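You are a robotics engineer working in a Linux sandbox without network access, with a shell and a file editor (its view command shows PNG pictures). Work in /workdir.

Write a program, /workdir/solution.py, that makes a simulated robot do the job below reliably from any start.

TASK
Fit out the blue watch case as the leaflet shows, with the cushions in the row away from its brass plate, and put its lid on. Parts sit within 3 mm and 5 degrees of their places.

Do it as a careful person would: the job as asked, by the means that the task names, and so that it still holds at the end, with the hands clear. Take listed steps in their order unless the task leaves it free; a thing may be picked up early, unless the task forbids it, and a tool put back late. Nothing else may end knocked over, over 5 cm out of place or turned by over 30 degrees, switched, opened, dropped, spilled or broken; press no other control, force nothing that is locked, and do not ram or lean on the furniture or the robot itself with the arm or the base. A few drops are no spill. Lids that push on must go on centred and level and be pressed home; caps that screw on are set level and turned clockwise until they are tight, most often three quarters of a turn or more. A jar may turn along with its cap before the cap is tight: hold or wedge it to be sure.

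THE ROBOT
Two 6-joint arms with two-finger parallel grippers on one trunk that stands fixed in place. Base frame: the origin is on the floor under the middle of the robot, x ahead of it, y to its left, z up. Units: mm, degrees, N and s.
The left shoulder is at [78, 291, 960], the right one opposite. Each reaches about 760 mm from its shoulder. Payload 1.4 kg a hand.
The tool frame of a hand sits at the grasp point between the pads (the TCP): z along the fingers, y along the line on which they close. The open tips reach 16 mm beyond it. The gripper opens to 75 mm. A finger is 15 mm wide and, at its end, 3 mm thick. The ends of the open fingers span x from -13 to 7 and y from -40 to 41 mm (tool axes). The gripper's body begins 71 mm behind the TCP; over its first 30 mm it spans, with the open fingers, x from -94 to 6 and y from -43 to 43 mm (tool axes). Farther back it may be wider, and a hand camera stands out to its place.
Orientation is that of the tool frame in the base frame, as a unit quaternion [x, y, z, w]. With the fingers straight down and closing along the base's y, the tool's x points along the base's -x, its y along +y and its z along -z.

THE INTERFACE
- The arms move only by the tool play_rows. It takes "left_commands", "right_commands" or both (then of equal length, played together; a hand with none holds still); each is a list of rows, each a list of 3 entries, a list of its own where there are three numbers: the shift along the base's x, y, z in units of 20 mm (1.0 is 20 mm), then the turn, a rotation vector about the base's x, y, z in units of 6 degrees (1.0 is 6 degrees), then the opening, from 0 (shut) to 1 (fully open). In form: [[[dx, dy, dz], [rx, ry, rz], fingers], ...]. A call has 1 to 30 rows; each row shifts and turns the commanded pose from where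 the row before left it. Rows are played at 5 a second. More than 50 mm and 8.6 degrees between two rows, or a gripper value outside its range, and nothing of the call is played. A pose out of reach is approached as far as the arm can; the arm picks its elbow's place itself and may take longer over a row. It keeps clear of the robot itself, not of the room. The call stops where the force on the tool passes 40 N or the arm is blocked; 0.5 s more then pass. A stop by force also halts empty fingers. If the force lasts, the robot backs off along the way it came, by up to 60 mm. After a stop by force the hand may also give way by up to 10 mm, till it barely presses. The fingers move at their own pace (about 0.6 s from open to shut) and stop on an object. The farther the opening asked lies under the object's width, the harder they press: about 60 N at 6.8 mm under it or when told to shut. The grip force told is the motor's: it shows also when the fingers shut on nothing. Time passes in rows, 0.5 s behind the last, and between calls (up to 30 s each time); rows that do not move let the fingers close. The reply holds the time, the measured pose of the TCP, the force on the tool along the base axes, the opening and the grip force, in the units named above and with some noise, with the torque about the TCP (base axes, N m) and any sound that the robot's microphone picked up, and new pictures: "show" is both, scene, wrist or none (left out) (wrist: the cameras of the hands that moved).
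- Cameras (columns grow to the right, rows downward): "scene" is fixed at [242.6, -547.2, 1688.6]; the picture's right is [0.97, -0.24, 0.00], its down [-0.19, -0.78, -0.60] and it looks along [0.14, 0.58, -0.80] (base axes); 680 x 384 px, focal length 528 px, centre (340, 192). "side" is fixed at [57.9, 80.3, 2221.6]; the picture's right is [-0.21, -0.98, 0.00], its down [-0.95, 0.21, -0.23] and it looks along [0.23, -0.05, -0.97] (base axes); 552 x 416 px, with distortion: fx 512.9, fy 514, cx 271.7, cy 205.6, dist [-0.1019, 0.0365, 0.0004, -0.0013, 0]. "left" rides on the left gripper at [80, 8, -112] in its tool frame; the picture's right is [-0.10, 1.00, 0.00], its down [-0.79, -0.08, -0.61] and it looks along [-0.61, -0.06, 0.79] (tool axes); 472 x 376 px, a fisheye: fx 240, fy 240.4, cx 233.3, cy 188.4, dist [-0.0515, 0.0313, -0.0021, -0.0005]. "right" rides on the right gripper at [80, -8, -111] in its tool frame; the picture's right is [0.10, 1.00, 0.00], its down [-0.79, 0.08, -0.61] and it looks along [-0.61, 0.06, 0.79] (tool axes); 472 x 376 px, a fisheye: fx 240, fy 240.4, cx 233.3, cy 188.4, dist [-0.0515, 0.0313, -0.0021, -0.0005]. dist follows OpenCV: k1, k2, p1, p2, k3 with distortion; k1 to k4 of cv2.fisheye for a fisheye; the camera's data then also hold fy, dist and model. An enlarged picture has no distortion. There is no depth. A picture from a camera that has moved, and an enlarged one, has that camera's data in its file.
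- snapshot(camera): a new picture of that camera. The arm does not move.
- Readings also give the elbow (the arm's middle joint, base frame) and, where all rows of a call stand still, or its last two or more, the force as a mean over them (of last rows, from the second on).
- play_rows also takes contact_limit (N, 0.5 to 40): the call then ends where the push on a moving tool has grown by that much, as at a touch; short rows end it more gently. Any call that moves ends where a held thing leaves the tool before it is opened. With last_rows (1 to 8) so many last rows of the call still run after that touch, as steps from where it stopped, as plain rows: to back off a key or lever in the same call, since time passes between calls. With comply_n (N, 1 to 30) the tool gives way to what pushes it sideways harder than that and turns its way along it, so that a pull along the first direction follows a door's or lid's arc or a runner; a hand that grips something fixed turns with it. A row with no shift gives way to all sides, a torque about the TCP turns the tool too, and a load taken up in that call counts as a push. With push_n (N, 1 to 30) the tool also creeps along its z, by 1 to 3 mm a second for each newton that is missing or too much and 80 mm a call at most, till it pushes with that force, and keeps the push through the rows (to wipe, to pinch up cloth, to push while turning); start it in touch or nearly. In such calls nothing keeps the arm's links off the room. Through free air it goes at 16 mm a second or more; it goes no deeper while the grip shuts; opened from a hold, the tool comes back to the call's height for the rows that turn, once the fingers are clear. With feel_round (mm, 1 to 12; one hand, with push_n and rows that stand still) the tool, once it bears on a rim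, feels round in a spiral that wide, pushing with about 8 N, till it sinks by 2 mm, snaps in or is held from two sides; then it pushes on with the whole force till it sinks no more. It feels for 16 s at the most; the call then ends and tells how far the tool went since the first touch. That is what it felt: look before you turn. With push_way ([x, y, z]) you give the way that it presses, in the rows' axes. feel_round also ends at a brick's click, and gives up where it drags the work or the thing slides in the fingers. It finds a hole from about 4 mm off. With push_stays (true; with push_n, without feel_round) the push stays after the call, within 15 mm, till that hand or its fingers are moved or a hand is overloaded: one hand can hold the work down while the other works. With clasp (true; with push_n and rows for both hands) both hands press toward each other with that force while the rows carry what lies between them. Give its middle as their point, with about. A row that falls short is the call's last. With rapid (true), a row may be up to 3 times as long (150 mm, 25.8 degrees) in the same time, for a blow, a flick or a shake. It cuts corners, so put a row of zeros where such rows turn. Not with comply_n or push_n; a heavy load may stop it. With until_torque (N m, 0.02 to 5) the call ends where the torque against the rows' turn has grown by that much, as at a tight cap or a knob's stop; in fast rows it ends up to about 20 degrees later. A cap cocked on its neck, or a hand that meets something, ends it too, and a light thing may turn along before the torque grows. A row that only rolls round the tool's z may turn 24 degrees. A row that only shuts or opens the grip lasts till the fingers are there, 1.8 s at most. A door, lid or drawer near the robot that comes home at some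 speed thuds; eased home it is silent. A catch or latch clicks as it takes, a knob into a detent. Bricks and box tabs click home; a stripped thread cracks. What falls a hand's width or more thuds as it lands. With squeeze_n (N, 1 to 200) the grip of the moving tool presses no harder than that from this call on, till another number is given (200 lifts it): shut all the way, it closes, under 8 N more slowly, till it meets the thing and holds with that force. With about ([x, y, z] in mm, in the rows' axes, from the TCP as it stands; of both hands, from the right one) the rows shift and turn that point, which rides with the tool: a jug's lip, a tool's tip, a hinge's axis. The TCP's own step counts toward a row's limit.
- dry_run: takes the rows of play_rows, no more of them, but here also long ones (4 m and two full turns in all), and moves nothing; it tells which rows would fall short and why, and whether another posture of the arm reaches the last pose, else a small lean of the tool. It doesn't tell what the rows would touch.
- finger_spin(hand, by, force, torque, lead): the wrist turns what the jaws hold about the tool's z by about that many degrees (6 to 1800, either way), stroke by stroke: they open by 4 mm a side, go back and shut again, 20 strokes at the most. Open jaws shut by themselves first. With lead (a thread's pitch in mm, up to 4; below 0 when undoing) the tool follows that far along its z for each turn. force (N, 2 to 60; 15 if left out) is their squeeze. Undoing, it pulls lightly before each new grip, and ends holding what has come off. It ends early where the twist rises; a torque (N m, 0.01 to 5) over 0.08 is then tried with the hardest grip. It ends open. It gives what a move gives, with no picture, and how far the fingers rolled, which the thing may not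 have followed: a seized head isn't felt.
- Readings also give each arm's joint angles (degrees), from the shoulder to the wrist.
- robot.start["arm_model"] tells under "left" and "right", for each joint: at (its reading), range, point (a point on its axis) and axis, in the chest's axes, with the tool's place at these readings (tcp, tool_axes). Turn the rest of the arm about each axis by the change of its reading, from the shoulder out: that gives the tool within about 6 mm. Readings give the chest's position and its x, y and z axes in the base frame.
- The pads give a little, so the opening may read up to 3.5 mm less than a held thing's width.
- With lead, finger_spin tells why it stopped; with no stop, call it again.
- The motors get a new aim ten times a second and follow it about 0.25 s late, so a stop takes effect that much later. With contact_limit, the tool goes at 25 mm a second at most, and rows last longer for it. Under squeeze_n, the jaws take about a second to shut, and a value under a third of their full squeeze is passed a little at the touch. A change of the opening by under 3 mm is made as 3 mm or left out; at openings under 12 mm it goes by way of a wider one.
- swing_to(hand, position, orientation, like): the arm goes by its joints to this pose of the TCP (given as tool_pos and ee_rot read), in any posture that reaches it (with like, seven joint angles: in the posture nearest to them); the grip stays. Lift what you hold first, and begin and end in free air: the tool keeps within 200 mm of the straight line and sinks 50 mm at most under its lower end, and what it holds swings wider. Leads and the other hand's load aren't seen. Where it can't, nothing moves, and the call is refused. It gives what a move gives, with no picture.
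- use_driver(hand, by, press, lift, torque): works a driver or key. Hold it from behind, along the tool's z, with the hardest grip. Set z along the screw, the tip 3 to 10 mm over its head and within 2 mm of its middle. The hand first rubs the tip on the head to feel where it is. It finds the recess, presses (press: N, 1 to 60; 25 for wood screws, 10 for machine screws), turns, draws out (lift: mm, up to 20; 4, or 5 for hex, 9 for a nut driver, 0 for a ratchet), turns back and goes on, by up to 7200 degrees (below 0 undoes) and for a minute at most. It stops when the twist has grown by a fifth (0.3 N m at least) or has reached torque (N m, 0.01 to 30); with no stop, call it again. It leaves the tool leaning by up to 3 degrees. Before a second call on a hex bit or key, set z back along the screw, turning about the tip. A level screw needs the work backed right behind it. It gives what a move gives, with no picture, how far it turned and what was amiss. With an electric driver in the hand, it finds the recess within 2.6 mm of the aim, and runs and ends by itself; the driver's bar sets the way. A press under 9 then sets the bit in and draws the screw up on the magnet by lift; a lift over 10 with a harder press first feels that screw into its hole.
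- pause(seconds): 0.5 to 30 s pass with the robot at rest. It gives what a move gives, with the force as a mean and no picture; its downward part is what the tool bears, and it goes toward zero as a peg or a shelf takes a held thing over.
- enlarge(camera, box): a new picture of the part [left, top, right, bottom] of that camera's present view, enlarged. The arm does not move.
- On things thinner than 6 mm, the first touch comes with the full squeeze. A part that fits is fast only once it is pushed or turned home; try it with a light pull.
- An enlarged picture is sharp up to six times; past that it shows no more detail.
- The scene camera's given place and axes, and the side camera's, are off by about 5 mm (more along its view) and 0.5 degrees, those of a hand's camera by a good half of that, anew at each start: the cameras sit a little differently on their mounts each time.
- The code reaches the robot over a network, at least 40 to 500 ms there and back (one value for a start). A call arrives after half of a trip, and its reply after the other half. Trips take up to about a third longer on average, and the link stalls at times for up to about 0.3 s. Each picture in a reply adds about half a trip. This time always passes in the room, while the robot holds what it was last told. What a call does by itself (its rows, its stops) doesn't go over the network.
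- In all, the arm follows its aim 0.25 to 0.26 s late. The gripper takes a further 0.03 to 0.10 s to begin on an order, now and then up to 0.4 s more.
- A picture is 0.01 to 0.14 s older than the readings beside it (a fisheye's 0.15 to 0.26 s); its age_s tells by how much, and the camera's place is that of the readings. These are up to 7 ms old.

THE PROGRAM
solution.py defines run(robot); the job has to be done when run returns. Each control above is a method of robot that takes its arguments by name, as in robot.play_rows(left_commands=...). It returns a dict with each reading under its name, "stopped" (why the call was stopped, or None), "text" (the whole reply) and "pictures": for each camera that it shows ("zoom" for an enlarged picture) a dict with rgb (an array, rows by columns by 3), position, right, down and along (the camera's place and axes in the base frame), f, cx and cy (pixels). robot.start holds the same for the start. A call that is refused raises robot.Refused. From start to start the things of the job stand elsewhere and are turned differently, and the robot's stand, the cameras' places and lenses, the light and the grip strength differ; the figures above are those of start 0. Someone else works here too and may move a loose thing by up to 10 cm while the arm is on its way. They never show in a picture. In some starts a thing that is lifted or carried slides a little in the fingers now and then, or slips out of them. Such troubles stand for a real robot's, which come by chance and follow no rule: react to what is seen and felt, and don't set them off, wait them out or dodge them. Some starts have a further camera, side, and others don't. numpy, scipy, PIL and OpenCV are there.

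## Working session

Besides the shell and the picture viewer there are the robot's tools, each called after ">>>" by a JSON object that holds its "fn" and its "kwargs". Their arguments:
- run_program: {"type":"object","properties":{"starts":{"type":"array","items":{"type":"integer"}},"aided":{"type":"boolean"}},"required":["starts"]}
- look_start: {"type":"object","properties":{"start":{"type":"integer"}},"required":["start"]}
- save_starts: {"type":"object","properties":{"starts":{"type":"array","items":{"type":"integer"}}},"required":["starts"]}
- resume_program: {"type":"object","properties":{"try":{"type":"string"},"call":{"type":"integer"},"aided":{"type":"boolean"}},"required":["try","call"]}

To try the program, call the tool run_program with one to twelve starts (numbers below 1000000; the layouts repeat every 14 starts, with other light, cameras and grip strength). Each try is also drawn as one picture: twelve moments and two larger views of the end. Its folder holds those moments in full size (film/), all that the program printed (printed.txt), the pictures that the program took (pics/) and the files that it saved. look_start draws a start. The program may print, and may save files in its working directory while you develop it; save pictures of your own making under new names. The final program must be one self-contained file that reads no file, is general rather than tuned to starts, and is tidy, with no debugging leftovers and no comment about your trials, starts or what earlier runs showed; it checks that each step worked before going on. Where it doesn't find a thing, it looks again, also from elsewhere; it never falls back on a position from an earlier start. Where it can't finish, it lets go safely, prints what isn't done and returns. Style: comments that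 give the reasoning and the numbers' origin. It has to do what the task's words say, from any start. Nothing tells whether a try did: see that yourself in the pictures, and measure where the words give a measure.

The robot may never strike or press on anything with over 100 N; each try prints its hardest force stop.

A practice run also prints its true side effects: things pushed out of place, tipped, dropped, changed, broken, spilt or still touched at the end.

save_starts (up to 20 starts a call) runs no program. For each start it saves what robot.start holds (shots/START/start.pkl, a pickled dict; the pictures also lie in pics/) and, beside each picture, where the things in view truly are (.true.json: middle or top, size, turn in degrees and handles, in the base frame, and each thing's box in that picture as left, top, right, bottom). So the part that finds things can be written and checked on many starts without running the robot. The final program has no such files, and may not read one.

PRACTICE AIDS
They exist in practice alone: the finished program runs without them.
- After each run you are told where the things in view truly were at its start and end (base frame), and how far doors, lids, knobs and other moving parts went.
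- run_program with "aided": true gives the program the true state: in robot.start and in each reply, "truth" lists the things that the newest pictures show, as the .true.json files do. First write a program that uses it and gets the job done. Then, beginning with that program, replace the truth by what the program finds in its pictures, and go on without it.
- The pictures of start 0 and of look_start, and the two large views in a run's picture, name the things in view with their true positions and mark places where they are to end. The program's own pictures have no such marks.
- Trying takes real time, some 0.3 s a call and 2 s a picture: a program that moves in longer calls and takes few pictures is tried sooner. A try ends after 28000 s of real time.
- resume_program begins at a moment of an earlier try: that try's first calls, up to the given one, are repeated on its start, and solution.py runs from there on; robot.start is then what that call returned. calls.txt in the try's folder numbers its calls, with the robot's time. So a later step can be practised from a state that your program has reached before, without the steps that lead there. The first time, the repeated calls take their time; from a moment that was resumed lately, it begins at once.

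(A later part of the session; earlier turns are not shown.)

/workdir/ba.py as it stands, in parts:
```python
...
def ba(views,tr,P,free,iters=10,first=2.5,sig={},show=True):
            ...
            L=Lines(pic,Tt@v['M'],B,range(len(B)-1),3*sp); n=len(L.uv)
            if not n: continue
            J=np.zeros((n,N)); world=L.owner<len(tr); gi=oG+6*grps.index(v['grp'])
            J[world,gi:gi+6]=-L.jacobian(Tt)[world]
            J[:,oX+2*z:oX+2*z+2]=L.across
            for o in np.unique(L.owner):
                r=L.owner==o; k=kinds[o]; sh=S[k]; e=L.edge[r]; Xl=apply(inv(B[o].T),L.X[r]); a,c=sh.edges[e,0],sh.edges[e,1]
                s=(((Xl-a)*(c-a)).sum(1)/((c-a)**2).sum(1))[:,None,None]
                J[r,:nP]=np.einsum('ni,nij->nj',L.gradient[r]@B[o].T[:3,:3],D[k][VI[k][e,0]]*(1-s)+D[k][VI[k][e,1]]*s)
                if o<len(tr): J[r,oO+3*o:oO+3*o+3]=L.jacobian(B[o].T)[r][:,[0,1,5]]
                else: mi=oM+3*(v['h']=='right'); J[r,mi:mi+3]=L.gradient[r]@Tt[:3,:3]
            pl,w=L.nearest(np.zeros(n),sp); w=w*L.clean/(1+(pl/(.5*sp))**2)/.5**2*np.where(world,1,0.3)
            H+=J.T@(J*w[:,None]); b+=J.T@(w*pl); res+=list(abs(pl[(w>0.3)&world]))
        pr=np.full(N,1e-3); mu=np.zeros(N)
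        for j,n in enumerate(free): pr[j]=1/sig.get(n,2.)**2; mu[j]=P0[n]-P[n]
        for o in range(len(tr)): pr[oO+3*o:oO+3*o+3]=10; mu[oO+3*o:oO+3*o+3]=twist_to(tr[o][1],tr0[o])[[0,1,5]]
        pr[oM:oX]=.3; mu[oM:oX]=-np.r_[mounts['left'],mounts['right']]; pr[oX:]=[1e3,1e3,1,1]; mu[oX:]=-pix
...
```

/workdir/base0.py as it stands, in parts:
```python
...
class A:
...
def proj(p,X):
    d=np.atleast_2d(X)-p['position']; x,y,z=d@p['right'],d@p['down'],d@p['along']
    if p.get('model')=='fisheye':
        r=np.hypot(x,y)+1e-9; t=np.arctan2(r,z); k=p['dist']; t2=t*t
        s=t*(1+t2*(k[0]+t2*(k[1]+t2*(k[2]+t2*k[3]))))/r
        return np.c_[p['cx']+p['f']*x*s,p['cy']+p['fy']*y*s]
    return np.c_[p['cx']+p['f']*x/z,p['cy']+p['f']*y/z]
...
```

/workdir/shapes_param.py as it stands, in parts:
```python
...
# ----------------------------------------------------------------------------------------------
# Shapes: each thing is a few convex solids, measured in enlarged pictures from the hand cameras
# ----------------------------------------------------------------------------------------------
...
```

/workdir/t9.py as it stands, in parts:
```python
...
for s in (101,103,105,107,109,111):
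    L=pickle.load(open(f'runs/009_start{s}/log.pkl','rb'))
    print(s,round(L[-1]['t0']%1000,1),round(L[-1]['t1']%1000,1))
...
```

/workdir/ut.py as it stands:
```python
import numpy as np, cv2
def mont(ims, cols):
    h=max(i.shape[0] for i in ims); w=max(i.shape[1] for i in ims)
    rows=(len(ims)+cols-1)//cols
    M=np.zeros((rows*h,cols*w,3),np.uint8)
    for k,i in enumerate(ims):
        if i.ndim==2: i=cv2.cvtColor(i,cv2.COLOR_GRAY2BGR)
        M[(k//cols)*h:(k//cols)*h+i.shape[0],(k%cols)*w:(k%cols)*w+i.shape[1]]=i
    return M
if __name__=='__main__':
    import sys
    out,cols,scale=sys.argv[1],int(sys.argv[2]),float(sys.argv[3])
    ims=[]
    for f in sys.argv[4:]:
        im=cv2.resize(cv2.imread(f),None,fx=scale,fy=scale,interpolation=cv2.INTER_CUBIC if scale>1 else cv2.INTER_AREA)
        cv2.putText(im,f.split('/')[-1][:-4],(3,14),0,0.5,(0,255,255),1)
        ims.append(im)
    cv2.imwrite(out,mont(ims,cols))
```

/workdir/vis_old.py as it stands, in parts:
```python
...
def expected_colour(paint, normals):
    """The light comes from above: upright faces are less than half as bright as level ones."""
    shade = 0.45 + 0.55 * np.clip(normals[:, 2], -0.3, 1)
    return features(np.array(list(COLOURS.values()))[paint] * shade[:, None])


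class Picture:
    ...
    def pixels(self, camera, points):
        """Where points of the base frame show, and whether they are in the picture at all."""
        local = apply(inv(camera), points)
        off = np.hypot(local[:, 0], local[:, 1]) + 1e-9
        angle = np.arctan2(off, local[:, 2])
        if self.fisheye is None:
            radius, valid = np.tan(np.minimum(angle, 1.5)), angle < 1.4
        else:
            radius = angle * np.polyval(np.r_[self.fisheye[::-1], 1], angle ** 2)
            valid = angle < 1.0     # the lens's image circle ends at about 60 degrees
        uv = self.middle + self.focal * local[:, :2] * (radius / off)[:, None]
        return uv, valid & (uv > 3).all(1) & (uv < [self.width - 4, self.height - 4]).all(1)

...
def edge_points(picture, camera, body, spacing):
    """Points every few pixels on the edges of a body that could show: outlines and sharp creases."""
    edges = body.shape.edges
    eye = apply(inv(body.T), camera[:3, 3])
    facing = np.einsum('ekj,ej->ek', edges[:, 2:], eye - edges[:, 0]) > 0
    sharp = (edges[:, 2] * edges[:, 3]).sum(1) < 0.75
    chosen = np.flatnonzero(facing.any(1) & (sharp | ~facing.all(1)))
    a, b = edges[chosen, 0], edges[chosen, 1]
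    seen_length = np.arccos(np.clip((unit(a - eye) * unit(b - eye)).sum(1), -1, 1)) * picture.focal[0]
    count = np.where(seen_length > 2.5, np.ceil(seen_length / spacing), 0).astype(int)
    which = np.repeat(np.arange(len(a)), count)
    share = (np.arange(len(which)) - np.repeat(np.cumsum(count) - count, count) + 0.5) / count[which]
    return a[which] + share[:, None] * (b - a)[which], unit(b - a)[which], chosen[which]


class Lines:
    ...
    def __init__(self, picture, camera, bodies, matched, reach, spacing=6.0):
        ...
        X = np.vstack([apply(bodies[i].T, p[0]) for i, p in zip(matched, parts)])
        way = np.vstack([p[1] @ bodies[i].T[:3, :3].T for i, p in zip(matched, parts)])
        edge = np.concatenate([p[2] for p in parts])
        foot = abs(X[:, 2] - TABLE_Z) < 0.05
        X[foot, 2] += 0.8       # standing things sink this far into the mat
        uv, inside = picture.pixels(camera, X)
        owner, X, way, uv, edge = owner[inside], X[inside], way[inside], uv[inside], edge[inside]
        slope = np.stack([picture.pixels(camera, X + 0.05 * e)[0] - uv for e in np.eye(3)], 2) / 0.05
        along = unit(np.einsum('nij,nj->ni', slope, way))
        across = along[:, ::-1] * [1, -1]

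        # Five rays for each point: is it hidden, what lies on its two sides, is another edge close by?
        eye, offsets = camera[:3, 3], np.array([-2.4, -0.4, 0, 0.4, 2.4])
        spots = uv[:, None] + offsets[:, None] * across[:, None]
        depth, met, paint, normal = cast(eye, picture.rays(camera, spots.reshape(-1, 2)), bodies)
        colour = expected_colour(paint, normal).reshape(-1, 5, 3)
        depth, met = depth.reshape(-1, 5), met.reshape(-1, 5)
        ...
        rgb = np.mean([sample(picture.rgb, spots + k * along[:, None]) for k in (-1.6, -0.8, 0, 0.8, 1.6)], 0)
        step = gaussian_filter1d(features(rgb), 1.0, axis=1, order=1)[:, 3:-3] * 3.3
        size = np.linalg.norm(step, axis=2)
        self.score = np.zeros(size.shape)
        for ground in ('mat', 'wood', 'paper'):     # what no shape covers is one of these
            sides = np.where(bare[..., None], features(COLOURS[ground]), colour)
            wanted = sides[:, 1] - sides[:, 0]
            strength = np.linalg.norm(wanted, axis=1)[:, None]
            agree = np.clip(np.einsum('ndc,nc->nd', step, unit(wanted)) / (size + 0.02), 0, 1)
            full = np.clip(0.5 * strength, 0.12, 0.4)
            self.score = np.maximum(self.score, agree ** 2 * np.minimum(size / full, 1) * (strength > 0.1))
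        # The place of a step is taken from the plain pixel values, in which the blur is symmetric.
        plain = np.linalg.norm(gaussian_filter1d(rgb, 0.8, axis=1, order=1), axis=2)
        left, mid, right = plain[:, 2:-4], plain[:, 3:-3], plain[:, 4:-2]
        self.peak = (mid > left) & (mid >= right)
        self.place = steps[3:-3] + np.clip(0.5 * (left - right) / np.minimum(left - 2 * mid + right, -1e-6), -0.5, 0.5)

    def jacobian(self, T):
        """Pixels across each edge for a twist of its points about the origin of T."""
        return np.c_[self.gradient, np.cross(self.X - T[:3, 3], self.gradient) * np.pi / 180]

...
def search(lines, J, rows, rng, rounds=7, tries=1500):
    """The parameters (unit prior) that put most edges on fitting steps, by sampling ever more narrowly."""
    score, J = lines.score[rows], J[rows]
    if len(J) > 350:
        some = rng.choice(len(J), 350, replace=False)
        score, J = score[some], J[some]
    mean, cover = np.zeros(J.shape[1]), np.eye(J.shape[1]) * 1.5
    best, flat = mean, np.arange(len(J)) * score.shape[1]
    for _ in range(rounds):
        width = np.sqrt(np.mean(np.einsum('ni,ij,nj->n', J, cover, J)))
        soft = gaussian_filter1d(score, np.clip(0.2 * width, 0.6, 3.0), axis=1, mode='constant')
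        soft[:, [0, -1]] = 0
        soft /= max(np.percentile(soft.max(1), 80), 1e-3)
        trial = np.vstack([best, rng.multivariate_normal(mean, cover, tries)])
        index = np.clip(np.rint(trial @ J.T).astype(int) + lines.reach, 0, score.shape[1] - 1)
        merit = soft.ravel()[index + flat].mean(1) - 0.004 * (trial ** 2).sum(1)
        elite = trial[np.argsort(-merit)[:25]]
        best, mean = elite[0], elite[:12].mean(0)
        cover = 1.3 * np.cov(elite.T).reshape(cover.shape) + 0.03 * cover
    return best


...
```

```bash
cd /workdir && cat > src/geo.py <<'E'
import itertools

import cv2
import numpy as np
from scipy.linalg import block_diag
from scipy.ndimage import gaussian_filter1d, maximum_filter
from scipy.spatial import ConvexHull
from scipy.spatial.transform import Rotation

# ------------------------------------------------------------------------------------------------
# Poses: 4 x 4 matrices, in mm and degrees. A twist is a shift followed by a rotation vector.
# ------------------------------------------------------------------------------------------------

UP = np.array([0.0, 0.0, 1.0])


def rot(vector):
    return Rotation.from_rotvec(vector, degrees=True).as_matrix()


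def rotvec(matrix):
    return Rotation.from_matrix(matrix[:3, :3]).as_rotvec(degrees=True)


def pose(place=(0, 0, 0), axes=None, yaw=0.0):
    T = np.eye(4)
    T[:3, :3] = rot([0, 0, yaw]) if axes is None else axes
    T[:3, 3] = place
    return T


def inv(T):
    return pose(-T[:3, :3].T @ T[:3, 3], T[:3, :3].T)


def apply(T, points):
    """Points carried by one pose, or by each of a stack of poses."""
    if T.ndim > 2 and np.ndim(points) > 1:
        return points @ np.swapaxes(T[..., :3, :3], -1, -2) + T[..., None, :3, 3]
    return np.asarray(points, float) @ np.swapaxes(T[..., :3, :3], -1, -2) + T[..., :3, 3]


def nudged(T, twist):
    """T shifted and turned about its own origin, along the axes that T is given in."""
    return pose(T[:3, 3] + twist[:3], rot(twist[3:]) @ T[:3, :3])


def twist_to(A, B):
    """The twist for which nudged(A, twist) is B."""
    return np.r_[B[:3, 3] - A[:3, 3], rotvec(B[:3, :3] @ A[:3, :3].T)]


def raised(T, height):
    return pose([0, 0, height]) @ T


def yaw_of(T):
    return np.degrees(np.arctan2(T[1, 0], T[0, 0]))


def wrap(angle, period=360.0):
    return (angle + period / 2) % period - period / 2


def dot(a, b):
    return (a * b).sum(-1)


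def norm(v):
    return np.linalg.norm(v, axis=-1)


def unit(v):
    return v / (norm(v)[..., None] + 1e-12)
E
cat > src/shapes.py <<'E'
from geo import *
# ------------------------------------------------------------------------------------------------
# Shapes: a few convex solids each, with the origin under the thing's middle. All sizes were
# measured in enlarged pictures of the hand cameras.
# ------------------------------------------------------------------------------------------------

TABLE_Z = 740.0
MAT = 0.8                       # things stand this deep in the cutting mat
FLOOR, SHELL, RIM = 6.0, 29.0, 36.0     # heights in the case: floor, blue shell, tan liner
PITCH = 60.0                    # of the slots in the liner
HOLDER_SLOTS = (48.0, 16.0, -16.0, -48.0)   # the long divider stands in the first
HOLDER_FOOT = 8.0

# Colours of faces that look up, in the light in which the mat has the first of them.
COLOURS = {'mat': (95, 103, 108), 'wood': (205, 160, 100), 'paper': (185, 178, 170), 'tan': (170, 140, 98),
           'blue': (50, 65, 95), 'brown': (140, 95, 58), 'steel': (200, 195, 188), 'red': (125, 40, 45),
           'grey': (75, 77, 82), 'green': (55, 105, 70), 'cream': (205, 195, 175), 'black': (70, 68, 66),
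           'brass': (200, 160, 60), 'strap': (160, 95, 55)}
PAINTS = list(COLOURS)


class Solid:
    """The convex hull of some points: its faces for rays and clearances, its edges for matching."""

    def __init__(self, points, paint, matched=True):
        self.points = np.asarray(points, float)
        self.paint = PAINTS.index(paint)
        hull = ConvexHull(self.points)
        self.planes = hull.equations[np.unique(hull.equations.round(4), axis=0, return_index=True)[1]]
        self.low, self.high = self.points.min(0), self.points.max(0)
        self.centre = (self.low + self.high) / 2
        self.radius = norm(self.points - self.centre).max()
        self.edges = []
        for a, (ends, neighbours) in enumerate(zip(hull.simplices, hull.neighbors)):
            for k, b in enumerate(neighbours):
                na, nb = hull.equations[a, :3], hull.equations[b, :3]
                if matched and a < b and na @ nb < 0.9999:
                    self.edges.append(np.r_[self.points[np.delete(ends, k)].ravel(), na, nb])


class Shape:
    def __init__(self, *solids):
        self.solids = solids
        self.points = np.vstack([s.points for s in solids])
        self.low, self.high = self.points.min(0), self.points.max(0)
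        self.edges = np.array([e for s in solids for e in s.edges]).reshape(-1, 4, 3)


def corners(xs, ys, zs):
    return list(itertools.product(xs, ys, zs))


def both(half):
    return -half, half


def prism(outline, ys):
    return [(x, y, z) for x, z in outline for y in ys]


def rounded(hx, hy, radius, zs):
    return [(sx * (hx - radius + radius * np.cos(a)), sy * (hy - radius + radius * np.sin(a)), z)
            for a in np.linspace(0, np.pi / 2, 4) for sx in both(1) for sy in both(1) for z in zs]


def stud(x, y, radius, zs):
    return Solid([(x + radius * np.cos(a), y + radius * np.sin(a), z)
                  for a in np.arange(12) * np.pi / 6 for z in zs], 'brass')


def pieces(half, cuts, width):
    """What is left of the stretch from -half to half between cuts of that width."""
    ends = [-half] + [cut + side * width / 2 for cut in sorted(cuts) for side in both(1)] + [half]
    return zip(ends[::2], ends[1::2])


def case_shape():
    """236 x 116 inside. The liner is 3.5 thick, with slots of 5 whose mouths flare by 1."""
    solids = [Solid(corners(both(121.5), both(61.5), (1, FLOOR)), 'tan'),
              Solid(corners(both(22), (-67.5, -66.5), (8, 24)), 'brass', matched=False)]
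    shell = np.array(rounded(126.5, 66.5, 3, (0, SHELL)))
    for axis, inner, half, slots in ((1, 58, 121.5, (-PITCH, 0, PITCH)), (0, 118, 61.5, (0,))):
        for side in both(1):
            outside = shell[shell[:, axis] * side > 0]
            inside = outside.copy()
            inside[:, axis] = side * (inner + 3.5)
            solids.append(Solid(np.vstack([outside, inside]), 'blue'))
            faces = (side * inner, side * (inner + 3.5))
            for (a, b), (c, d) in zip(pieces(half, slots, 5), pieces(half, slots, 7)):
                piece = np.array(corners((a, b), faces, (FLOOR, RIM - 1)) + corners((c, d), faces, (RIM,)))
                solids.append(Solid(piece[:, [1 - axis, axis, 2]], 'tan'))
    return Shape(*solids)


def divider_shape(half, notches, whole, notched):
    return Shape(Solid(corners(both(half), both(2), whole), 'brown'),
                 *[Solid(corners(xs, both(2), notched), 'brown') for xs in pieces(half, notches, 5)])


def cushion_shape(radius=8.6):
    points = []
    for a in np.linspace(0, np.pi / 2, 4):
        inset, rise = radius * (1 - np.cos(a)), radius * (1 - np.sin(a))
        points += rounded(21.9 - inset, 27 - inset, radius - inset, (rise, 42.5 - rise))
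    return Shape(Solid(np.unique(np.round(points, 6), axis=0), 'cream'))


def roll_shape(radius=8.7):
    crown = [(radius * np.cos(a), 41.2 - radius + radius * np.sin(a)) for a in np.linspace(0, np.pi, 11)]
    return Shape(Solid(prism(crown + [(-radius, 0), (radius, 0)], both(27.5)), 'red'))


def lid_shape():
    """The strap is 16 wide and 4 thick, and arches 27 above the lid."""
    arch = [(61, 32.5), (44, 32.5), (29, 50.3), (0, 55.5)]
    links = [[(side * x, z - down) for x, z in ends for down in (0, 4)]
             for side in both(1) for ends in zip(arch, arch[1:])]
    return Shape(Solid(rounded(126.4, 66.5, 3, (0, 28.5)), 'blue'),
                 *[Solid(prism(link, both(8.1)), 'strap') for link in links])


def holder_shape():
    return Shape(Solid(corners(both(50), both(60), (0, 4.7)), 'steel'),
                 *[Solid(corners((x - 6, x + 6), ys, (4.7, 17.7)), 'steel')
                   for x in both(42) for ys in pieces(60, HOLDER_SLOTS, 6)])


# A finger at its tip, knee and root, in the tool's axes: z, from x, to x, inner y, outer y.
FINGER = ((16, -5, 6.2, 0, 2.8), (-12, -29, 7.1, 0.5, 7.2), (-58, -90, 9.9, 1.9, 23.2))


def finger_shape(side):
    tip, knee, root = [corners((x0, x1), (side * y0, side * y1), (z,)) for z, x0, x1, y0, y1 in FINGER]
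    return Shape(Solid(tip + knee, 'black'), Solid(knee + root, 'black'))


SHAPES = {
    'case': case_shape(), 'lid': lid_shape(), 'holder': holder_shape(),
    'long divider': divider_shape(120.7, (-PITCH, 0, PITCH), (0, 13.6), (13.6, 27.7)),
    'short divider': divider_shape(60.8, (0,), (14.2, 27.7), (0, 14.2)),
    'cushion': cushion_shape(), 'roll': roll_shape(),
    'pad': Shape(Solid(corners(both(27.4), both(27.4), (0, 39.7)), 'grey'),
                 *[stud(x, y, 3.3, (39, 39.9)) for x in both(11.8) for y in both(11.8)]),
    'coffer': Shape(Solid(corners(both(27.45), both(27.45), (0, 29.6)), 'green'), stud(0, 0, 6.4, (29.6, 42))),
    'finger -': finger_shape(-1), 'finger +': finger_shape(1),
    'palm': Shape(Solid(corners((-94, 8), both(55), (-101, -56)), 'black', matched=False),
                  Solid(corners((-80, -8), both(36), (-260, -101)), 'black', matched=False)),
}
E
cat > src/kin.py <<'E'
from geo import *
# ------------------------------------------------------------------------------------------------
# The arm's geometry, as robot.start["arm_model"] gives it for both arms
# ------------------------------------------------------------------------------------------------

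PIVOT = {'left': np.array([60.0, 300.0, 960.0]), 'right': np.array([60.0, -300.0, 960.0])}
SHOULDER, UPPER_ARM, FOREARM, KNUCKLE = 20.0, 264.0, 252.25, 74.0
WRIST = np.array([-44.0, 0.0, -166.3])      # where the last two axes cross, in the tool's axes


def hand_axes(heading, lean):
    """Fingers down and leaning forward, toward heading, about the line on which they close."""
    return rot([0, 0, heading]) @ rot([0, -lean, 0]) @ np.diag([-1.0, 1.0, -1.0])


def posture(side, T):
    """For tool poses: a point on each joint's axis, the axes, and the reach that is left (mm)."""
    wrist, z = apply(T, WRIST), T[..., :3, 2]
    out = unit((wrist - PIVOT[side]) * [1, 1, 0])
    across = np.cross(UP, out)
    link = unit(z - across * dot(z, across)[..., None])
    knuckle, shoulder = wrist - KNUCKLE * link, PIVOT[side] + SHOULDER * out
    span = knuckle - shoulder
    bend = np.arccos(np.clip((dot(span, span) - UPPER_ARM ** 2 - FOREARM ** 2) / (2 * UPPER_ARM * FOREARM), -1, 1))
    lift = (np.arctan2(dot(span, out), span[..., 2])
            - np.arctan2(FOREARM * np.sin(bend), UPPER_ARM + FOREARM * np.cos(bend)))
    elbow = shoulder + UPPER_ARM * (np.sin(lift)[..., None] * out + np.cos(lift)[..., None] * UP)
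    swivel = np.cross(across, link)
    elbow_angle = np.degrees(bend) + 13.8       # the forearm is cranked by this much
    pitch = wrap(np.degrees(np.arctan2(dot(link, out), link[..., 2]) - lift) - elbow_angle)
    roll = np.degrees(np.arctan2(dot(np.cross(swivel, T[..., :3, 0]), z), dot(swivel, T[..., :3, 0])))
    # A degree to a joint's end counts like 3 mm to the stretched arm.
    spare = np.min([UPPER_ARM + FOREARM - norm(span), 3 * (88 - abs(pitch)), 3 * (118 - abs(roll)),
                    3 * (165 - elbow_angle)], 0)
    return (PIVOT[side], shoulder, elbow, knuckle, wrist, wrist), (UP, across, across, across, swivel, z), spare
E
cat > src/vis.py <<'E'
from shapes import *
# ------------------------------------------------------------------------------------------------
# Seeing: the edges of the shapes are matched to colour steps in a hand camera's picture
# ------------------------------------------------------------------------------------------------

# Colours are compared as logarithms, so that exposure and colour cast drop out of a step. The
# features are brightness and two hues; hue counts for more, as shadows change brightness.
TO_FEATURES = np.array([[1 / 3, 1 / 3, 1 / 3], [1.2, 0, -1.2], [-1.0, 2.0, -1.0]], np.float32).T
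DARK = 12.0     # added before the logarithm, or the grain would swamp the hue of dark pixels


def features(rgb):
    return np.log(np.asarray(rgb, np.float32) + DARK) @ TO_FEATURES


def expected_colour(paint, normals):
    """The light comes from above: upright faces are less than half as bright as level ones."""
    shade = 0.45 + 0.55 * np.clip(normals[:, 2], -0.3, 1)
    return features(np.array(list(COLOURS.values()))[paint] * shade[:, None])


def sample(image, uv):
    uv = np.asarray(uv, np.float32)
    return cv2.remap(image, uv[..., 0], uv[..., 1], cv2.INTER_LINEAR, borderMode=cv2.BORDER_REPLICATE)


def camera_pose(data):
    axes = np.array([data['right'], data['down'], data['along']]).T
    return pose(data['position'], Rotation.from_matrix(axes).as_matrix())


class Picture:
    """A fisheye picture, and the hand whose camera took it."""

    def __init__(self, data, hand):
        self.hand = hand
        self.rgb = np.asarray(data['rgb'], np.float32)
        self.size = np.array(self.rgb.shape[1::-1])
        self.focal = np.array([data['f'], data['fy']])
        self.middle = np.array([data['cx'], data['cy']]) - 0.5      # counted from the first pixel's middle
        self.lens = np.r_[data['dist'][::-1], 1]

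    @property
    def camera(self):
        return self.hand.T @ self.hand.mount

    def pixels(self, points):
        """Where points of the base frame show, and whether they are in the picture at all."""
        local = apply(inv(self.camera), points)
        off = norm(local[..., :2]) + 1e-9
        angle = np.arctan2(off, local[..., 2])
        uv = self.middle + self.focal * local[..., :2] * (angle * np.polyval(self.lens, angle ** 2) / off)[..., None]
        in_circle = angle < 1.0     # the lens's image circle ends at about 60 degrees
        return uv, in_circle & (uv > 3).all(-1) & (uv < self.size - 4).all(-1)

    def rays(self, uv):
        xy = (uv - self.middle) / self.focal
        angle = radius = norm(xy) + 1e-9
        for _ in range(6):
            angle = radius / np.polyval(self.lens, angle ** 2)
        return np.c_[xy * (np.sin(angle) / radius)[:, None], np.cos(angle)] @ self.camera[:3, :3].T


def cast(eye, rays, bodies):
    """What each ray meets first: how far off, which body (-1 for none), its paint and its normal."""
    depth = (TABLE_Z + MAT - 0.01 - eye[2]) / np.minimum(rays[:, 2], -1e-3)
    owner, paint, normal = np.full(len(rays), -1), np.zeros(len(rays), int), np.tile(UP, (len(rays), 1))
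    for index, body in enumerate(bodies):
        T = body.T
        origin, ways = apply(inv(T), eye), rays @ T[:3, :3]
        for solid in body.shape.solids:
            to = solid.centre - origin
            tangent = to @ to - solid.radius ** 2
            near = np.flatnonzero(ways @ to > (np.sqrt(tangent) if tangent > 0 else -np.inf))
            if not len(near):
                continue
            rate = ways[near] @ solid.planes[:, :3].T
            t = -(solid.planes[:, :3] @ origin + solid.planes[:, 3]) / np.where(abs(rate) < 1e-9, 1e-9, rate)
            entries = np.where(rate <= -1e-9, t, -np.inf)
            enter, leave = entries.max(1), np.where(rate > -1e-9, t, np.inf).min(1)
            hit = (enter < leave) & (enter > 0) & (enter < depth[near])
            found = near[hit]
            depth[found], owner[found], paint[found] = enter[hit], index, solid.paint
            normal[found] = solid.planes[entries[hit].argmax(1), :3] @ T[:3, :3].T
    return depth, owner, paint, normal


def edge_points(picture, body):
    """Points every 5 pixels on those edges of a body that could show: outlines and sharp creases."""
    edges, T = body.shape.edges, body.T
    eye = apply(inv(T), picture.camera[:3, 3])
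    facing = np.einsum('ekj,ej->ek', edges[:, 2:], eye - edges[:, 0]) > 0
    chosen = facing.any(1) & ((dot(edges[:, 2], edges[:, 3]) < 0.75) | ~facing.all(1))
    a, b = edges[chosen, 0], edges[chosen, 1]
    length = np.arccos(np.clip(dot(unit(a - eye), unit(b - eye)), -1, 1)) * picture.focal[0]
    count = np.where(length > 2.0, np.ceil(length / 5), 0).astype(int)
    which = np.repeat(np.arange(len(a)), count)
    share = (np.arange(len(which)) - np.repeat(np.cumsum(count) - count, count) + 0.5) / count[which]
    return apply(T, a[which] + share[:, None] * (b - a)[which]), unit(b - a)[which] @ T[:3, :3].T


class Lines:
    """Short search lines across the visible edges of the matched bodies."""

    def __init__(self, picture, bodies, matched):
        self.picture = picture
        parts = [edge_points(picture, body) for body in matched]
        owner = np.repeat([bodies.index(body) for body in matched], [len(X) for X, _ in parts])
        X, way = np.vstack([X for X, _ in parts]), np.vstack([way for _, way in parts])
        X[:, 2] = np.where(abs(X[:, 2] - TABLE_Z) < MAT, TABLE_Z + MAT, X[:, 2])
        uv, inside = picture.pixels(X)
        owner, X, way, uv = owner[inside], X[inside], way[inside], uv[inside]
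        slope = np.stack([picture.pixels(X + 0.05 * axis)[0] - uv for axis in np.eye(3)], 2) / 0.05
        along = unit(np.einsum('nij,nj->ni', slope, way))
        across = along[:, ::-1] * [1, -1]

        # Five rays for each point: is it hidden, what lies on its two sides, is another edge close by?
        eye, offsets = picture.camera[:3, 3], np.array([-2.4, -0.4, 0, 0.4, 2.4])
        spots = uv[:, None] + offsets[:, None] * across[:, None]
        depth, met, paint, normal = cast(eye, picture.rays(spots.reshape(-1, 2)), bodies)
        depth, met = depth.reshape(-1, 5), met.reshape(-1, 5)
        colour = expected_colour(paint, normal).reshape(-1, 5, 3)
        own = norm(colour[:, 3] - colour[:, 1])
        other = norm(colour[:, 0] - colour[:, 1]) + norm(colour[:, 4] - colour[:, 3])
        keep = ((depth[:, 2] > norm(X - eye) - 0.4) & (met[:, [1, 3]] == owner[:, None]).any(1)
                & (own > 0.12) & (norm(colour[:, 4] - colour[:, 0]) > 0.12))
        self.owner, self.X, self.uv = owner[keep], X[keep], uv[keep]
        self.along, self.across = along[keep], across[keep]
        self.colour, self.bare = colour[keep][:, [0, 4]], met[keep][:, [0, 4]] < 0
        self.gradient = np.einsum('ni,nij->nj', across, slope)[keep]
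        self.clean = 1 / (1 + (2.0 * other / (own + 0.1))[keep] ** 2)

    def jacobian(self, T):
        """Pixels across each edge for a twist of its points about the origin of T."""
        return np.c_[self.gradient, np.cross(self.X - T[:3, 3], self.gradient) * np.pi / 180]

    def scan(self, reach):
        """Score each pixel along the lines: does the colour step there as it should at that edge?"""
        self.reach = int(reach) + 2
        steps = np.arange(-self.reach - 3, self.reach + 4.0)
        spots = self.uv[:, None] + steps[:, None] * self.across[:, None]
        rgb = np.mean([sample(self.picture.rgb, spots + k * self.along[:, None]) for k in (-1.6, -0.8, 0, 0.8, 1.6)], 0)
        step = gaussian_filter1d(features(rgb), 1.0, axis=1, order=1)[:, 3:-3] * 3.3
        size = norm(step)
        self.score = np.zeros(size.shape)
        for ground in ('mat', 'wood', 'paper'):     # what no shape covers is one of these
            sides = np.where(self.bare[..., None], features(COLOURS[ground]), self.colour)
            wanted = sides[:, 1] - sides[:, 0]
            agree = np.clip(np.einsum('ndc,nc->nd', step, unit(wanted)) / (size + 0.02), 0, 1)
            full = np.clip(0.5 * norm(wanted), 0.12, 0.4)[:, None]
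            self.score = np.maximum(self.score, agree ** 2 * np.minimum(size / full, 1))
        # A step's place is taken from the plain pixel values, in which the blur is symmetric.
        plain = norm(gaussian_filter1d(rgb, 0.8, axis=1, order=1))
        left, mid, right = plain[:, 2:-4], plain[:, 3:-3], plain[:, 4:-2]
        self.peak = (mid > left) & (mid >= right)
        self.place = steps[3:-3] + np.clip(0.5 * (left - right) / np.minimum(left - 2 * mid + right, -1e-6), -0.5, 0.5)

    def nearest(self, shift, spread):
        """For each line the best step near the given shift: its place and its score."""
        worth = self.peak * self.score * np.exp(-0.5 * ((self.place - shift[:, None]) / spread) ** 2)
        best, rows = worth.argmax(1), np.arange(len(worth))
        return self.place[rows, best], self.score[rows, best] * (worth[rows, best] > 0.02)

    def search(self, J, rng):
        """The unknowns (of unit spread) that put most edges on steps, by sampling ever more narrowly."""
        some = rng.permutation(len(J))[:300]
        score, J = self.score[some], J[some]
        mean = best = np.zeros(J.shape[1])
        cover, starts = np.eye(J.shape[1]) * 1.5, np.arange(len(J)) * score.shape[1]
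        for _ in range(6):
            width = np.sqrt(np.mean(dot(J @ cover, J)))
            soft = gaussian_filter1d(score, np.clip(0.2 * width, 0.6, 3.0), axis=1, mode='constant')
            soft[:, [0, -1]] = 0
            soft /= max(np.percentile(soft.max(1), 80), 1e-3)
            trial = np.vstack([best, rng.multivariate_normal(mean, cover, 200 * J.shape[1])])
            index = np.clip(np.rint(trial @ J.T).astype(int) + self.reach, 0, score.shape[1] - 1)
            merit = soft.ravel()[index + starts].mean(1) - 0.004 * dot(trial, trial)
            elite = trial[np.argsort(-merit)[:25]]
            best, mean = elite[0], elite[:12].mean(0)
            cover = 1.3 * np.cov(elite.T) + 0.03 * cover
        return best
E
cat > src/world.py <<'E'
from vis import *
from kin import *
# ------------------------------------------------------------------------------------------------
# The world: one Kalman filter holds where every thing is and how each hand's readings err
# ------------------------------------------------------------------------------------------------


class Node:
    """Something with a pose on its parent. Its unknowns are a twist along its own axes."""

    def __init__(self, kind, local=None, parent=None, unknowns=6):
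        self.kind, self.shape = kind, SHAPES.get(kind)
        self.local, self.parent = local, parent
        self.unknowns, self.slot = unknowns, slice(0, 0)

    @property
    def T(self):
        return self.local if self.parent is None else self.parent.T @ self.local

    def line(self):
        """Itself and everything that it rides on."""
        return [self] + (self.parent.line() if self.parent else [])

    def basis(self):
        """The twist along the base's axes that each unknown causes."""
        return np.kron(np.eye(2), self.T[:3, :3])[:, :self.unknowns]

    def correct(self, change):
        self.local = self.local @ pose(change[:3], rot(change[3:]))


class Hand(Node):
    """Where a hand truly is: its reading plus an error that is learnt from its camera's pictures."""

    # Spreads of the error's parts, from the robot's description: a rest that changes from posture to
    # posture, the six joints' zeros, sag in four joints, the camera's mount, the arm's foot.
    REST = np.array([1.2] * 3 + [0.4] * 3)
    SPREADS = np.r_[REST, 0.5, 1, 1, 2, 2, 2, 1, 1, 2, 2, [3] * 3, [1] * 3, [3] * 3]

    def __init__(self, side, read, camera):
        super().__init__(side, read, unknowns=len(self.SPREADS))
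        self.mount, self.error = inv(read) @ camera, np.zeros(self.unknowns)
        self.jaws = Node('jaws', np.eye(4), self)
        self.fingers = [Node(kind, np.eye(4), self.jaws, 0) for kind in ('finger -', 'finger +')]
        self.palm = Node('palm', np.eye(4), self.jaws, 0)
        self.set_reading(read)

    def effects(self, read):
        points, axes = map(np.array, posture(self.kind, read)[:2])
        joints = np.c_[np.cross(axes, read[:3, 3] - points) * np.pi / 180, axes].T
        load = dot(np.cross(apply(read, [-44, 0, -110]) - points, -UP), axes) / 300     # the hand's weight
        return np.c_[np.eye(6), joints, (joints * load)[:, 1:5], np.kron(np.eye(2), read[:3, :3]), np.eye(6, 3)]

    def set_reading(self, read):
        self.read, self.effect = read, self.effects(read)
        self.correct(0)

    def set_gap(self, gap):
        self.gap = gap
        for finger, side in zip(self.fingers, both(1)):
            finger.local = pose([0, side * gap / 2, 0])

    def basis(self):
        return self.effect

    def correct(self, change):
        self.error = self.error + change
        self.local = nudged(self.read, self.effect @ self.error)

    def reading_for(self, jaws):
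        """What the arm has to read for its jaws to be at that pose."""
        read = wanted = jaws @ inv(self.jaws.local)
        for _ in range(3):
            read = nudged(wanted, -self.effects(read) @ self.error)
        return read


class World:
    def __init__(self, hands, things):
        self.hands, self.things = hands, things
        self.nodes = hands + [hand.jaws for hand in hands] + things
        ends = np.cumsum([node.unknowns for node in self.nodes])
        for node, end in zip(self.nodes, ends):
            node.slot = slice(end - node.unknowns, end)
        self.cover = np.eye(ends[-1]) * 1e-4
        for hand in hands:
            self.loosen(hand, Hand.SPREADS)
            self.loosen(hand.jaws, [3] * 3 + [0.3] * 3)     # the camera sits this far off its given place
        self.rng = np.random.default_rng(0)

    def known(self):
        return [thing for thing in self.things if thing.local is not None]

    def family(self, node):
        """The node and the things that ride on it."""
        return [thing for thing in self.known() if node in thing.line()]

    def bodies(self, hand):
        return self.known() + hand.fingers + [hand.palm]

    def loosen(self, node, spreads):
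        self.cover[node.slot, node.slot] += np.diag(np.square(spreads))

    def set(self, thing, T, parent, spreads):
        """Put a thing at a pose, on a new parent, and forget what was known of it."""
        thing.parent, thing.local = parent, T if parent is None else inv(parent.T) @ T
        self.cover[thing.slot] = self.cover[:, thing.slot] = 0
        self.loosen(thing, np.maximum(spreads, 0.01))

    def moved(self, hand, read):
        """A new reading. The rest of the hand's error is a new one after some 150 mm of travel."""
        way = twist_to(hand.read, read)
        kept = np.exp(-(norm(way[:3]) + 3 * norm(way[3:])) / 150)
        rest = slice(hand.slot.start, hand.slot.start + 6)
        self.cover[rest] *= kept
        self.cover[:, rest] *= kept
        self.cover[rest, rest] += np.diag((1 - kept ** 2) * Hand.REST ** 2)
        hand.error = hand.error * np.r_[[kept] * 6, np.ones(hand.unknowns - 6)]
        hand.set_reading(read)

    def save(self):
        return self.cover.copy(), [dict(vars(node)) for node in self.nodes]

    def restore(self, saved):
        self.cover = saved[0].copy()
        for node, state in zip(self.nodes, saved[1]):
            vars(node).update(state)

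    def jacobian(self, lines, bodies):
        """Pixels across each line for every unknown: what carries the body, less what carries the camera."""
        J = np.zeros((len(lines.X), len(self.cover)))
        for node in self.nodes:
            sign = np.array([node in body.line() for body in bodies])[lines.owner] - 1.0 * (node is lines.picture.hand)
            if sign.any():
                J[:, node.slot] = sign[:, None] * lines.jacobian(node.T) @ node.basis()
        return J

    def fit(self, picture, matched):
        """Bring the edges of these bodies onto the picture; the filter shares out the corrections."""
        bodies, root = self.bodies(picture.hand), np.linalg.cholesky(self.cover)
        total, information, narrowing = np.zeros(len(root)), np.eye(len(root)), 1.0
        for stage in range(4):
            lines = Lines(picture, bodies, matched)
            if len(lines.X) < 8:
                break
            J = self.jacobian(lines, bodies) @ root
            width = narrowing * np.percentile(norm(J), 80)
            if stage < 2 and width > 1.0:
                # Too unsure to take the nearest steps: search the six ways in which it is most unsure.
                lines.scan(min(3 * width, 50))
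                ways = np.linalg.svd(J, full_matrices=False)[2][:6].T * narrowing
                step = ways @ lines.search(J @ ways, self.rng)
                narrowing = 0.25
            else:
                lines.scan(4)
                step, information = self.refine(lines, bodies, J, -total)
                narrowing = 0.0
            total += step
            for node in self.nodes:
                if node.local is not None:
                    node.correct((root @ step)[node.slot])
            if narrowing == 0 and abs(J @ step).max() < 0.7:
                break
        self.cover = root @ np.linalg.solve(information, root.T)

    @staticmethod
    def refine(lines, bodies, J, prior):
        """Robust least squares. A body that mostly misses its steps is not there, and gets no say."""
        step = np.zeros(len(prior))
        trust = np.array([0.2 if body.unknowns == 0 else 1.0 for body in bodies])   # the fingers' shape is rough
        for spread in (2.0, 1.5, 1.2, 1.2):
            place, score = lines.nearest(J @ step, spread)
            weight = score * lines.clean / (1 + ((place - J @ step) / (0.5 * spread)) ** 2)
            held, offered = (np.bincount(lines.owner, w, len(bodies)) for w in (weight, lines.clean))
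            # Errors along one body's edges are alike, so more than 80 points tell no more.
            say = trust * np.clip(held / (offered + 1e-9) / 0.3, 0, 1) ** 2 / (1 + held / 80)
            weight *= say[lines.owner] / 0.5 ** 2       # a step is placed to half a pixel
            information = J.T @ (J * weight[:, None]) + np.eye(len(prior))
            step = np.linalg.solve(information, J.T @ (weight * place) + prior)
        return step, information

    def match(self, picture, matched):
        """The share of these bodies' visible edge points that lie on fitting steps, and their number."""
        lines = Lines(picture, self.bodies(picture.hand), matched)
        if len(lines.X) < 8:
            return 0.0, 0.0
        lines.scan(2)
        place, score = lines.nearest(np.zeros(len(lines.X)), 1.2)
        return np.average((score > 0.25) & (abs(place) < 1.2), weights=lines.clean), lines.clean.sum()
E
cat > dv.py <<'E'
import sys; sys.path.insert(0,'/workdir/src')
import pickle, json, glob, time
from world import *
from ut import mont
np.set_printoptions(precision=2, suppress=True, linewidth=200)
def draw(W,pic,matched=None,scale=2):
    im=cv2.resize(pic.rgb[...,::-1].astype(np.uint8),None,fx=scale,fy=scale,interpolation=cv2.INTER_CUBIC)
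    B=W.bodies(pic.hand); L=Lines(pic,B,matched or B[:-1])
    if len(L.uv):
        L.scan(3); pl,w=L.nearest(np.zeros(len(L.uv)),1.5)
        for uv,p,ww in zip(L.uv,pl,w):
            c=(0,255,0) if ww>0.25 and abs(p)<0.6 else (0,255,255) if ww>0.25 and abs(p)<1.2 else (0,0,255)
            cv2.circle(im,tuple(np.rint(((uv+.5)*scale-.5)*16).astype(int)),int(7*scale),c,-1,cv2.LINE_AA,4)
    return im
def toolT(l,h): return pose(l[h+'_tool_pos'],Rotation.from_quat(l[h+'_ee_rot']).as_matrix())
KIND={'watch case':'case','long divider':'long divider','short divider':'short divider','watch cushion':'cushion','ring roll':'roll','cufflink pad':'pad','stud coffer':'coffer','case lid':'lid','divider holder':'holder'}
def truth(s):
    seen={}
    for k in (s%14,s%14+14):
      for f in glob.glob(f'/workdir/shots/{k}/pics/*.true.json'):
        for t in json.load(open(f))['things']:
            if t['name'] in KIND: seen[(t['name'],tuple(t['centre']))]=t
    out=[(KIND[t['name']],pose(t['centre'][:2]+[t['foot_top_z'][0]],yaw=t['yaw'])) for k,t in sorted(seen.items())]
    if not any(k=='holder' for k,_ in out):
        T=[T for k,T in out if k=='long divider'][0]; out.append(('holder',T@pose([0,-48,-8])))
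    return out
def mkhands(start):
    H=[Hand(h,toolT(start,h),camera_pose(start['pictures'][h])) for h in ('left','right')]
    for h in H: h.set_gap(start[h.kind+'_finger_gap'])
    return H
E
cat > t10.py <<'E'
from dv import *
ims=[]; samples=[]
for s in (101,103,105,107,109,111):
    L=pickle.load(open(f'runs/009_start{s}/log.pkl','rb')); H=mkhands(L[0]); tr=truth(s); print(s,len(tr))
    W=World(H,[Node(k) for k,_ in tr])
    for n,(k,T) in zip(W.things,tr): W.set(n,T,None,[.5,.5,0,0,0,.5])
    for l in L:
        if l['tag']!='s': continue
        h=H[l['h']=='right']; d=l['pictures'][h.kind]; W.moved(h,camera_pose(d)@inv(h.mount)); pic=Picture(d,h); t0=time.time()
        W.fit(pic,W.known()); W.fit(pic,h.fingers); t1=time.time()
        print(' ',h.kind,twist_to(h.read,h.T),twist_to(np.eye(4),h.jaws.local)[:3],np.round(W.match(pic,W.known()),2),np.round(W.match(pic,h.fingers),2),round(t1-t0,2))
        if s in (105,109): ims.append(draw(W,pic,scale=1))
        uv=np.mgrid[4:468:2,4:372:2].reshape(2,-1).T.astype(float); eye=pic.camera[:3,3]; R=pic.rays(uv); B=W.bodies(h)
        dep,own,paint,nor=cast(eye,R,B); X=eye+R*dep[:,None]; ok=pic.pixels(X)[1]
        lab=(paint*3+np.digitize(nor[:,2],[0.3,0.85])).reshape(232,184).astype(np.uint8); k=np.ones((3,3),np.uint8)
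        core=(cv2.erode(lab,k)==cv2.dilate(lab,k)).ravel()|np.isin(paint,[PAINTS.index(p) for p in('brass','strap','steel')])
        hull=ConvexHull(np.array([n.T[:2,3] for n in W.known()])).equations; inh=(X[:,:2]@hull[:,:2].T+hull[:,2]).max(1)<0
        ok&=core&((own>=0)|inh); rgb=pic.rgb[uv[:,1].astype(int),uv[:,0].astype(int)]
        samples.append((s,lab.ravel()[ok],rgb[ok]))
cv2.imwrite('v/a.png',mont(ims,4)); pickle.dump(samples,open('col.pkl','wb'))
E
python3 t10.py
```

```text
101 16
  left [ 4.55  1.39 -1.33 -0.35  2.65 -0.82] [ 4.35 -0.35 -3.37] [  0.81 656.95] [  0.72 108.43] 0.23
  right [ 0.94 -0.39  0.39 -0.31  2.33 -2.44] [-0.18 -3.18 -0.37] [  0.81 496.25] [  0.68 109.29] 0.2
  left [ 2.41  0.83 -4.39 -0.2   2.8  -1.03] [ 4.39 -0.39 -3.48] [  0.84 444.72] [  0.74 154.89] 0.09
  right [-2.18  1.2  -2.79  0.57  2.6  -1.78] [-0.21 -3.22 -0.43] [  0.78 308.16] [  0.72 152.56] 0.07
103 19
  left [ 4.16  3.71  0.06  0.26  3.86 -1.27] [ 3.62 -0.91 -1.72] [  0.84 429.87] [  0.74 107.8 ] 0.22
  right [ 0.54 -2.08 -3.9  -0.91  2.49  0.  ] [-0.35 -3.13 -3.38] [  0.84 480.93] [  0.76 111.31] 0.2
  left [ 1.41  2.56 -4.79  0.45  4.14 -1.42] [ 3.64 -0.97 -1.87] [  0.83 583.73] [  0.76 152.16] 0.1
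  right [-2.    0.67 -7.37 -0.84  2.72  0.3 ] [-0.33 -3.17 -3.56] [  0.8  493.79] [  0.76 153.15] 0.11
105 16
  left [ 3.58  1.97 -1.51  2.8  -1.27  2.53] [ 2.85 -0.98 -3.78] [  0.88 486.43] [  0.63 120.87] 0.19
  right [ 2.26 -1.58 -1.54 -3.65  1.77  3.73] [ 0.09 -4.04 -0.35] [  0.87 601.83] [  0.72 106.91] 0.22
  left [ 1.5  -0.18  0.84  1.35 -0.73  3.36] [ 2.87 -1.02 -3.9 ] [  0.79 302.71] [  0.78 155.14] 0.08
  right [-2.28  3.   -4.67 -4.57  2.24  3.2 ] [ 0.09 -4.03 -0.39] [  0.81 470.05] [  0.75 152.56] 0.1
107 18
  left [ 0.67  0.8   0.26 -1.82 -1.89  2.43] [ 1.24 -2.1  -2.2 ] [  0.79 578.43] [  0.76 125.78] 0.22
  right [ 5.74 -4.28 -5.12 -1.98  0.3  -4.23] [ 5.17  1.   -5.53] [  0.81 643.98] [  0.76 115.04] 0.23
  left [-0.41  1.59  2.94 -2.47 -1.72  1.72] [ 1.23 -2.13 -2.29] [  0.82 326.18] [  0.75 153.14] 0.09
  right [ 4.91 -1.2  -4.34 -0.21  0.88 -3.98] [ 5.23  0.95 -5.73] [  0.81 353.97] [  0.79 158.15] 0.09
109 16
  left [-2.1   4.06  2.58  0.69  0.83 -3.82] [-1.96 -0.63  0.15] [  0.9  297.76] [  0.52 106.81] 0.18
  right [-0.19 -1.39 -1.95 -1.68 -0.22  0.43] [-0.86  0.69 -2.91] [  0.81 383.09] [  0.73 103.5 ] 0.18
  left [-3.68  2.07  0.95  1.8   1.43 -3.68] [-2.32 -0.79  0.79] [  0.83 514.28] [  0.79 144.82] 0.12
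  right [-1.84  0.8  -1.45 -1.68  0.23  0.34] [-0.85  0.67 -3.06] [  0.8 485. ] [  0.78 152.14] 0.11
111 16
  left [ 5.21  4.09 -2.94  1.88 -0.41 -3.08] [ 3.86 -2.09 -4.76] [  0.81 572.37] [  0.64 123.3 ] 0.23
  right [-0.3   2.51 -0.45 -1.17 -2.55 -2.34] [-0.3   0.69 -2.17] [  0.81 545.24] [  0.64 120.58] 0.23
  left [ 3.4   1.4  -1.77  2.38 -0.26 -2.3 ] [ 3.96 -2.08 -5.04] [  0.75 510.94] [  0.75 158.14] 0.11
  right [-3.34  4.41  1.69 -0.16 -2.33 -2.41] [-0.26  0.72 -2.34] [  0.74 357.5 ] [  0.76 152.13] 0.1
```

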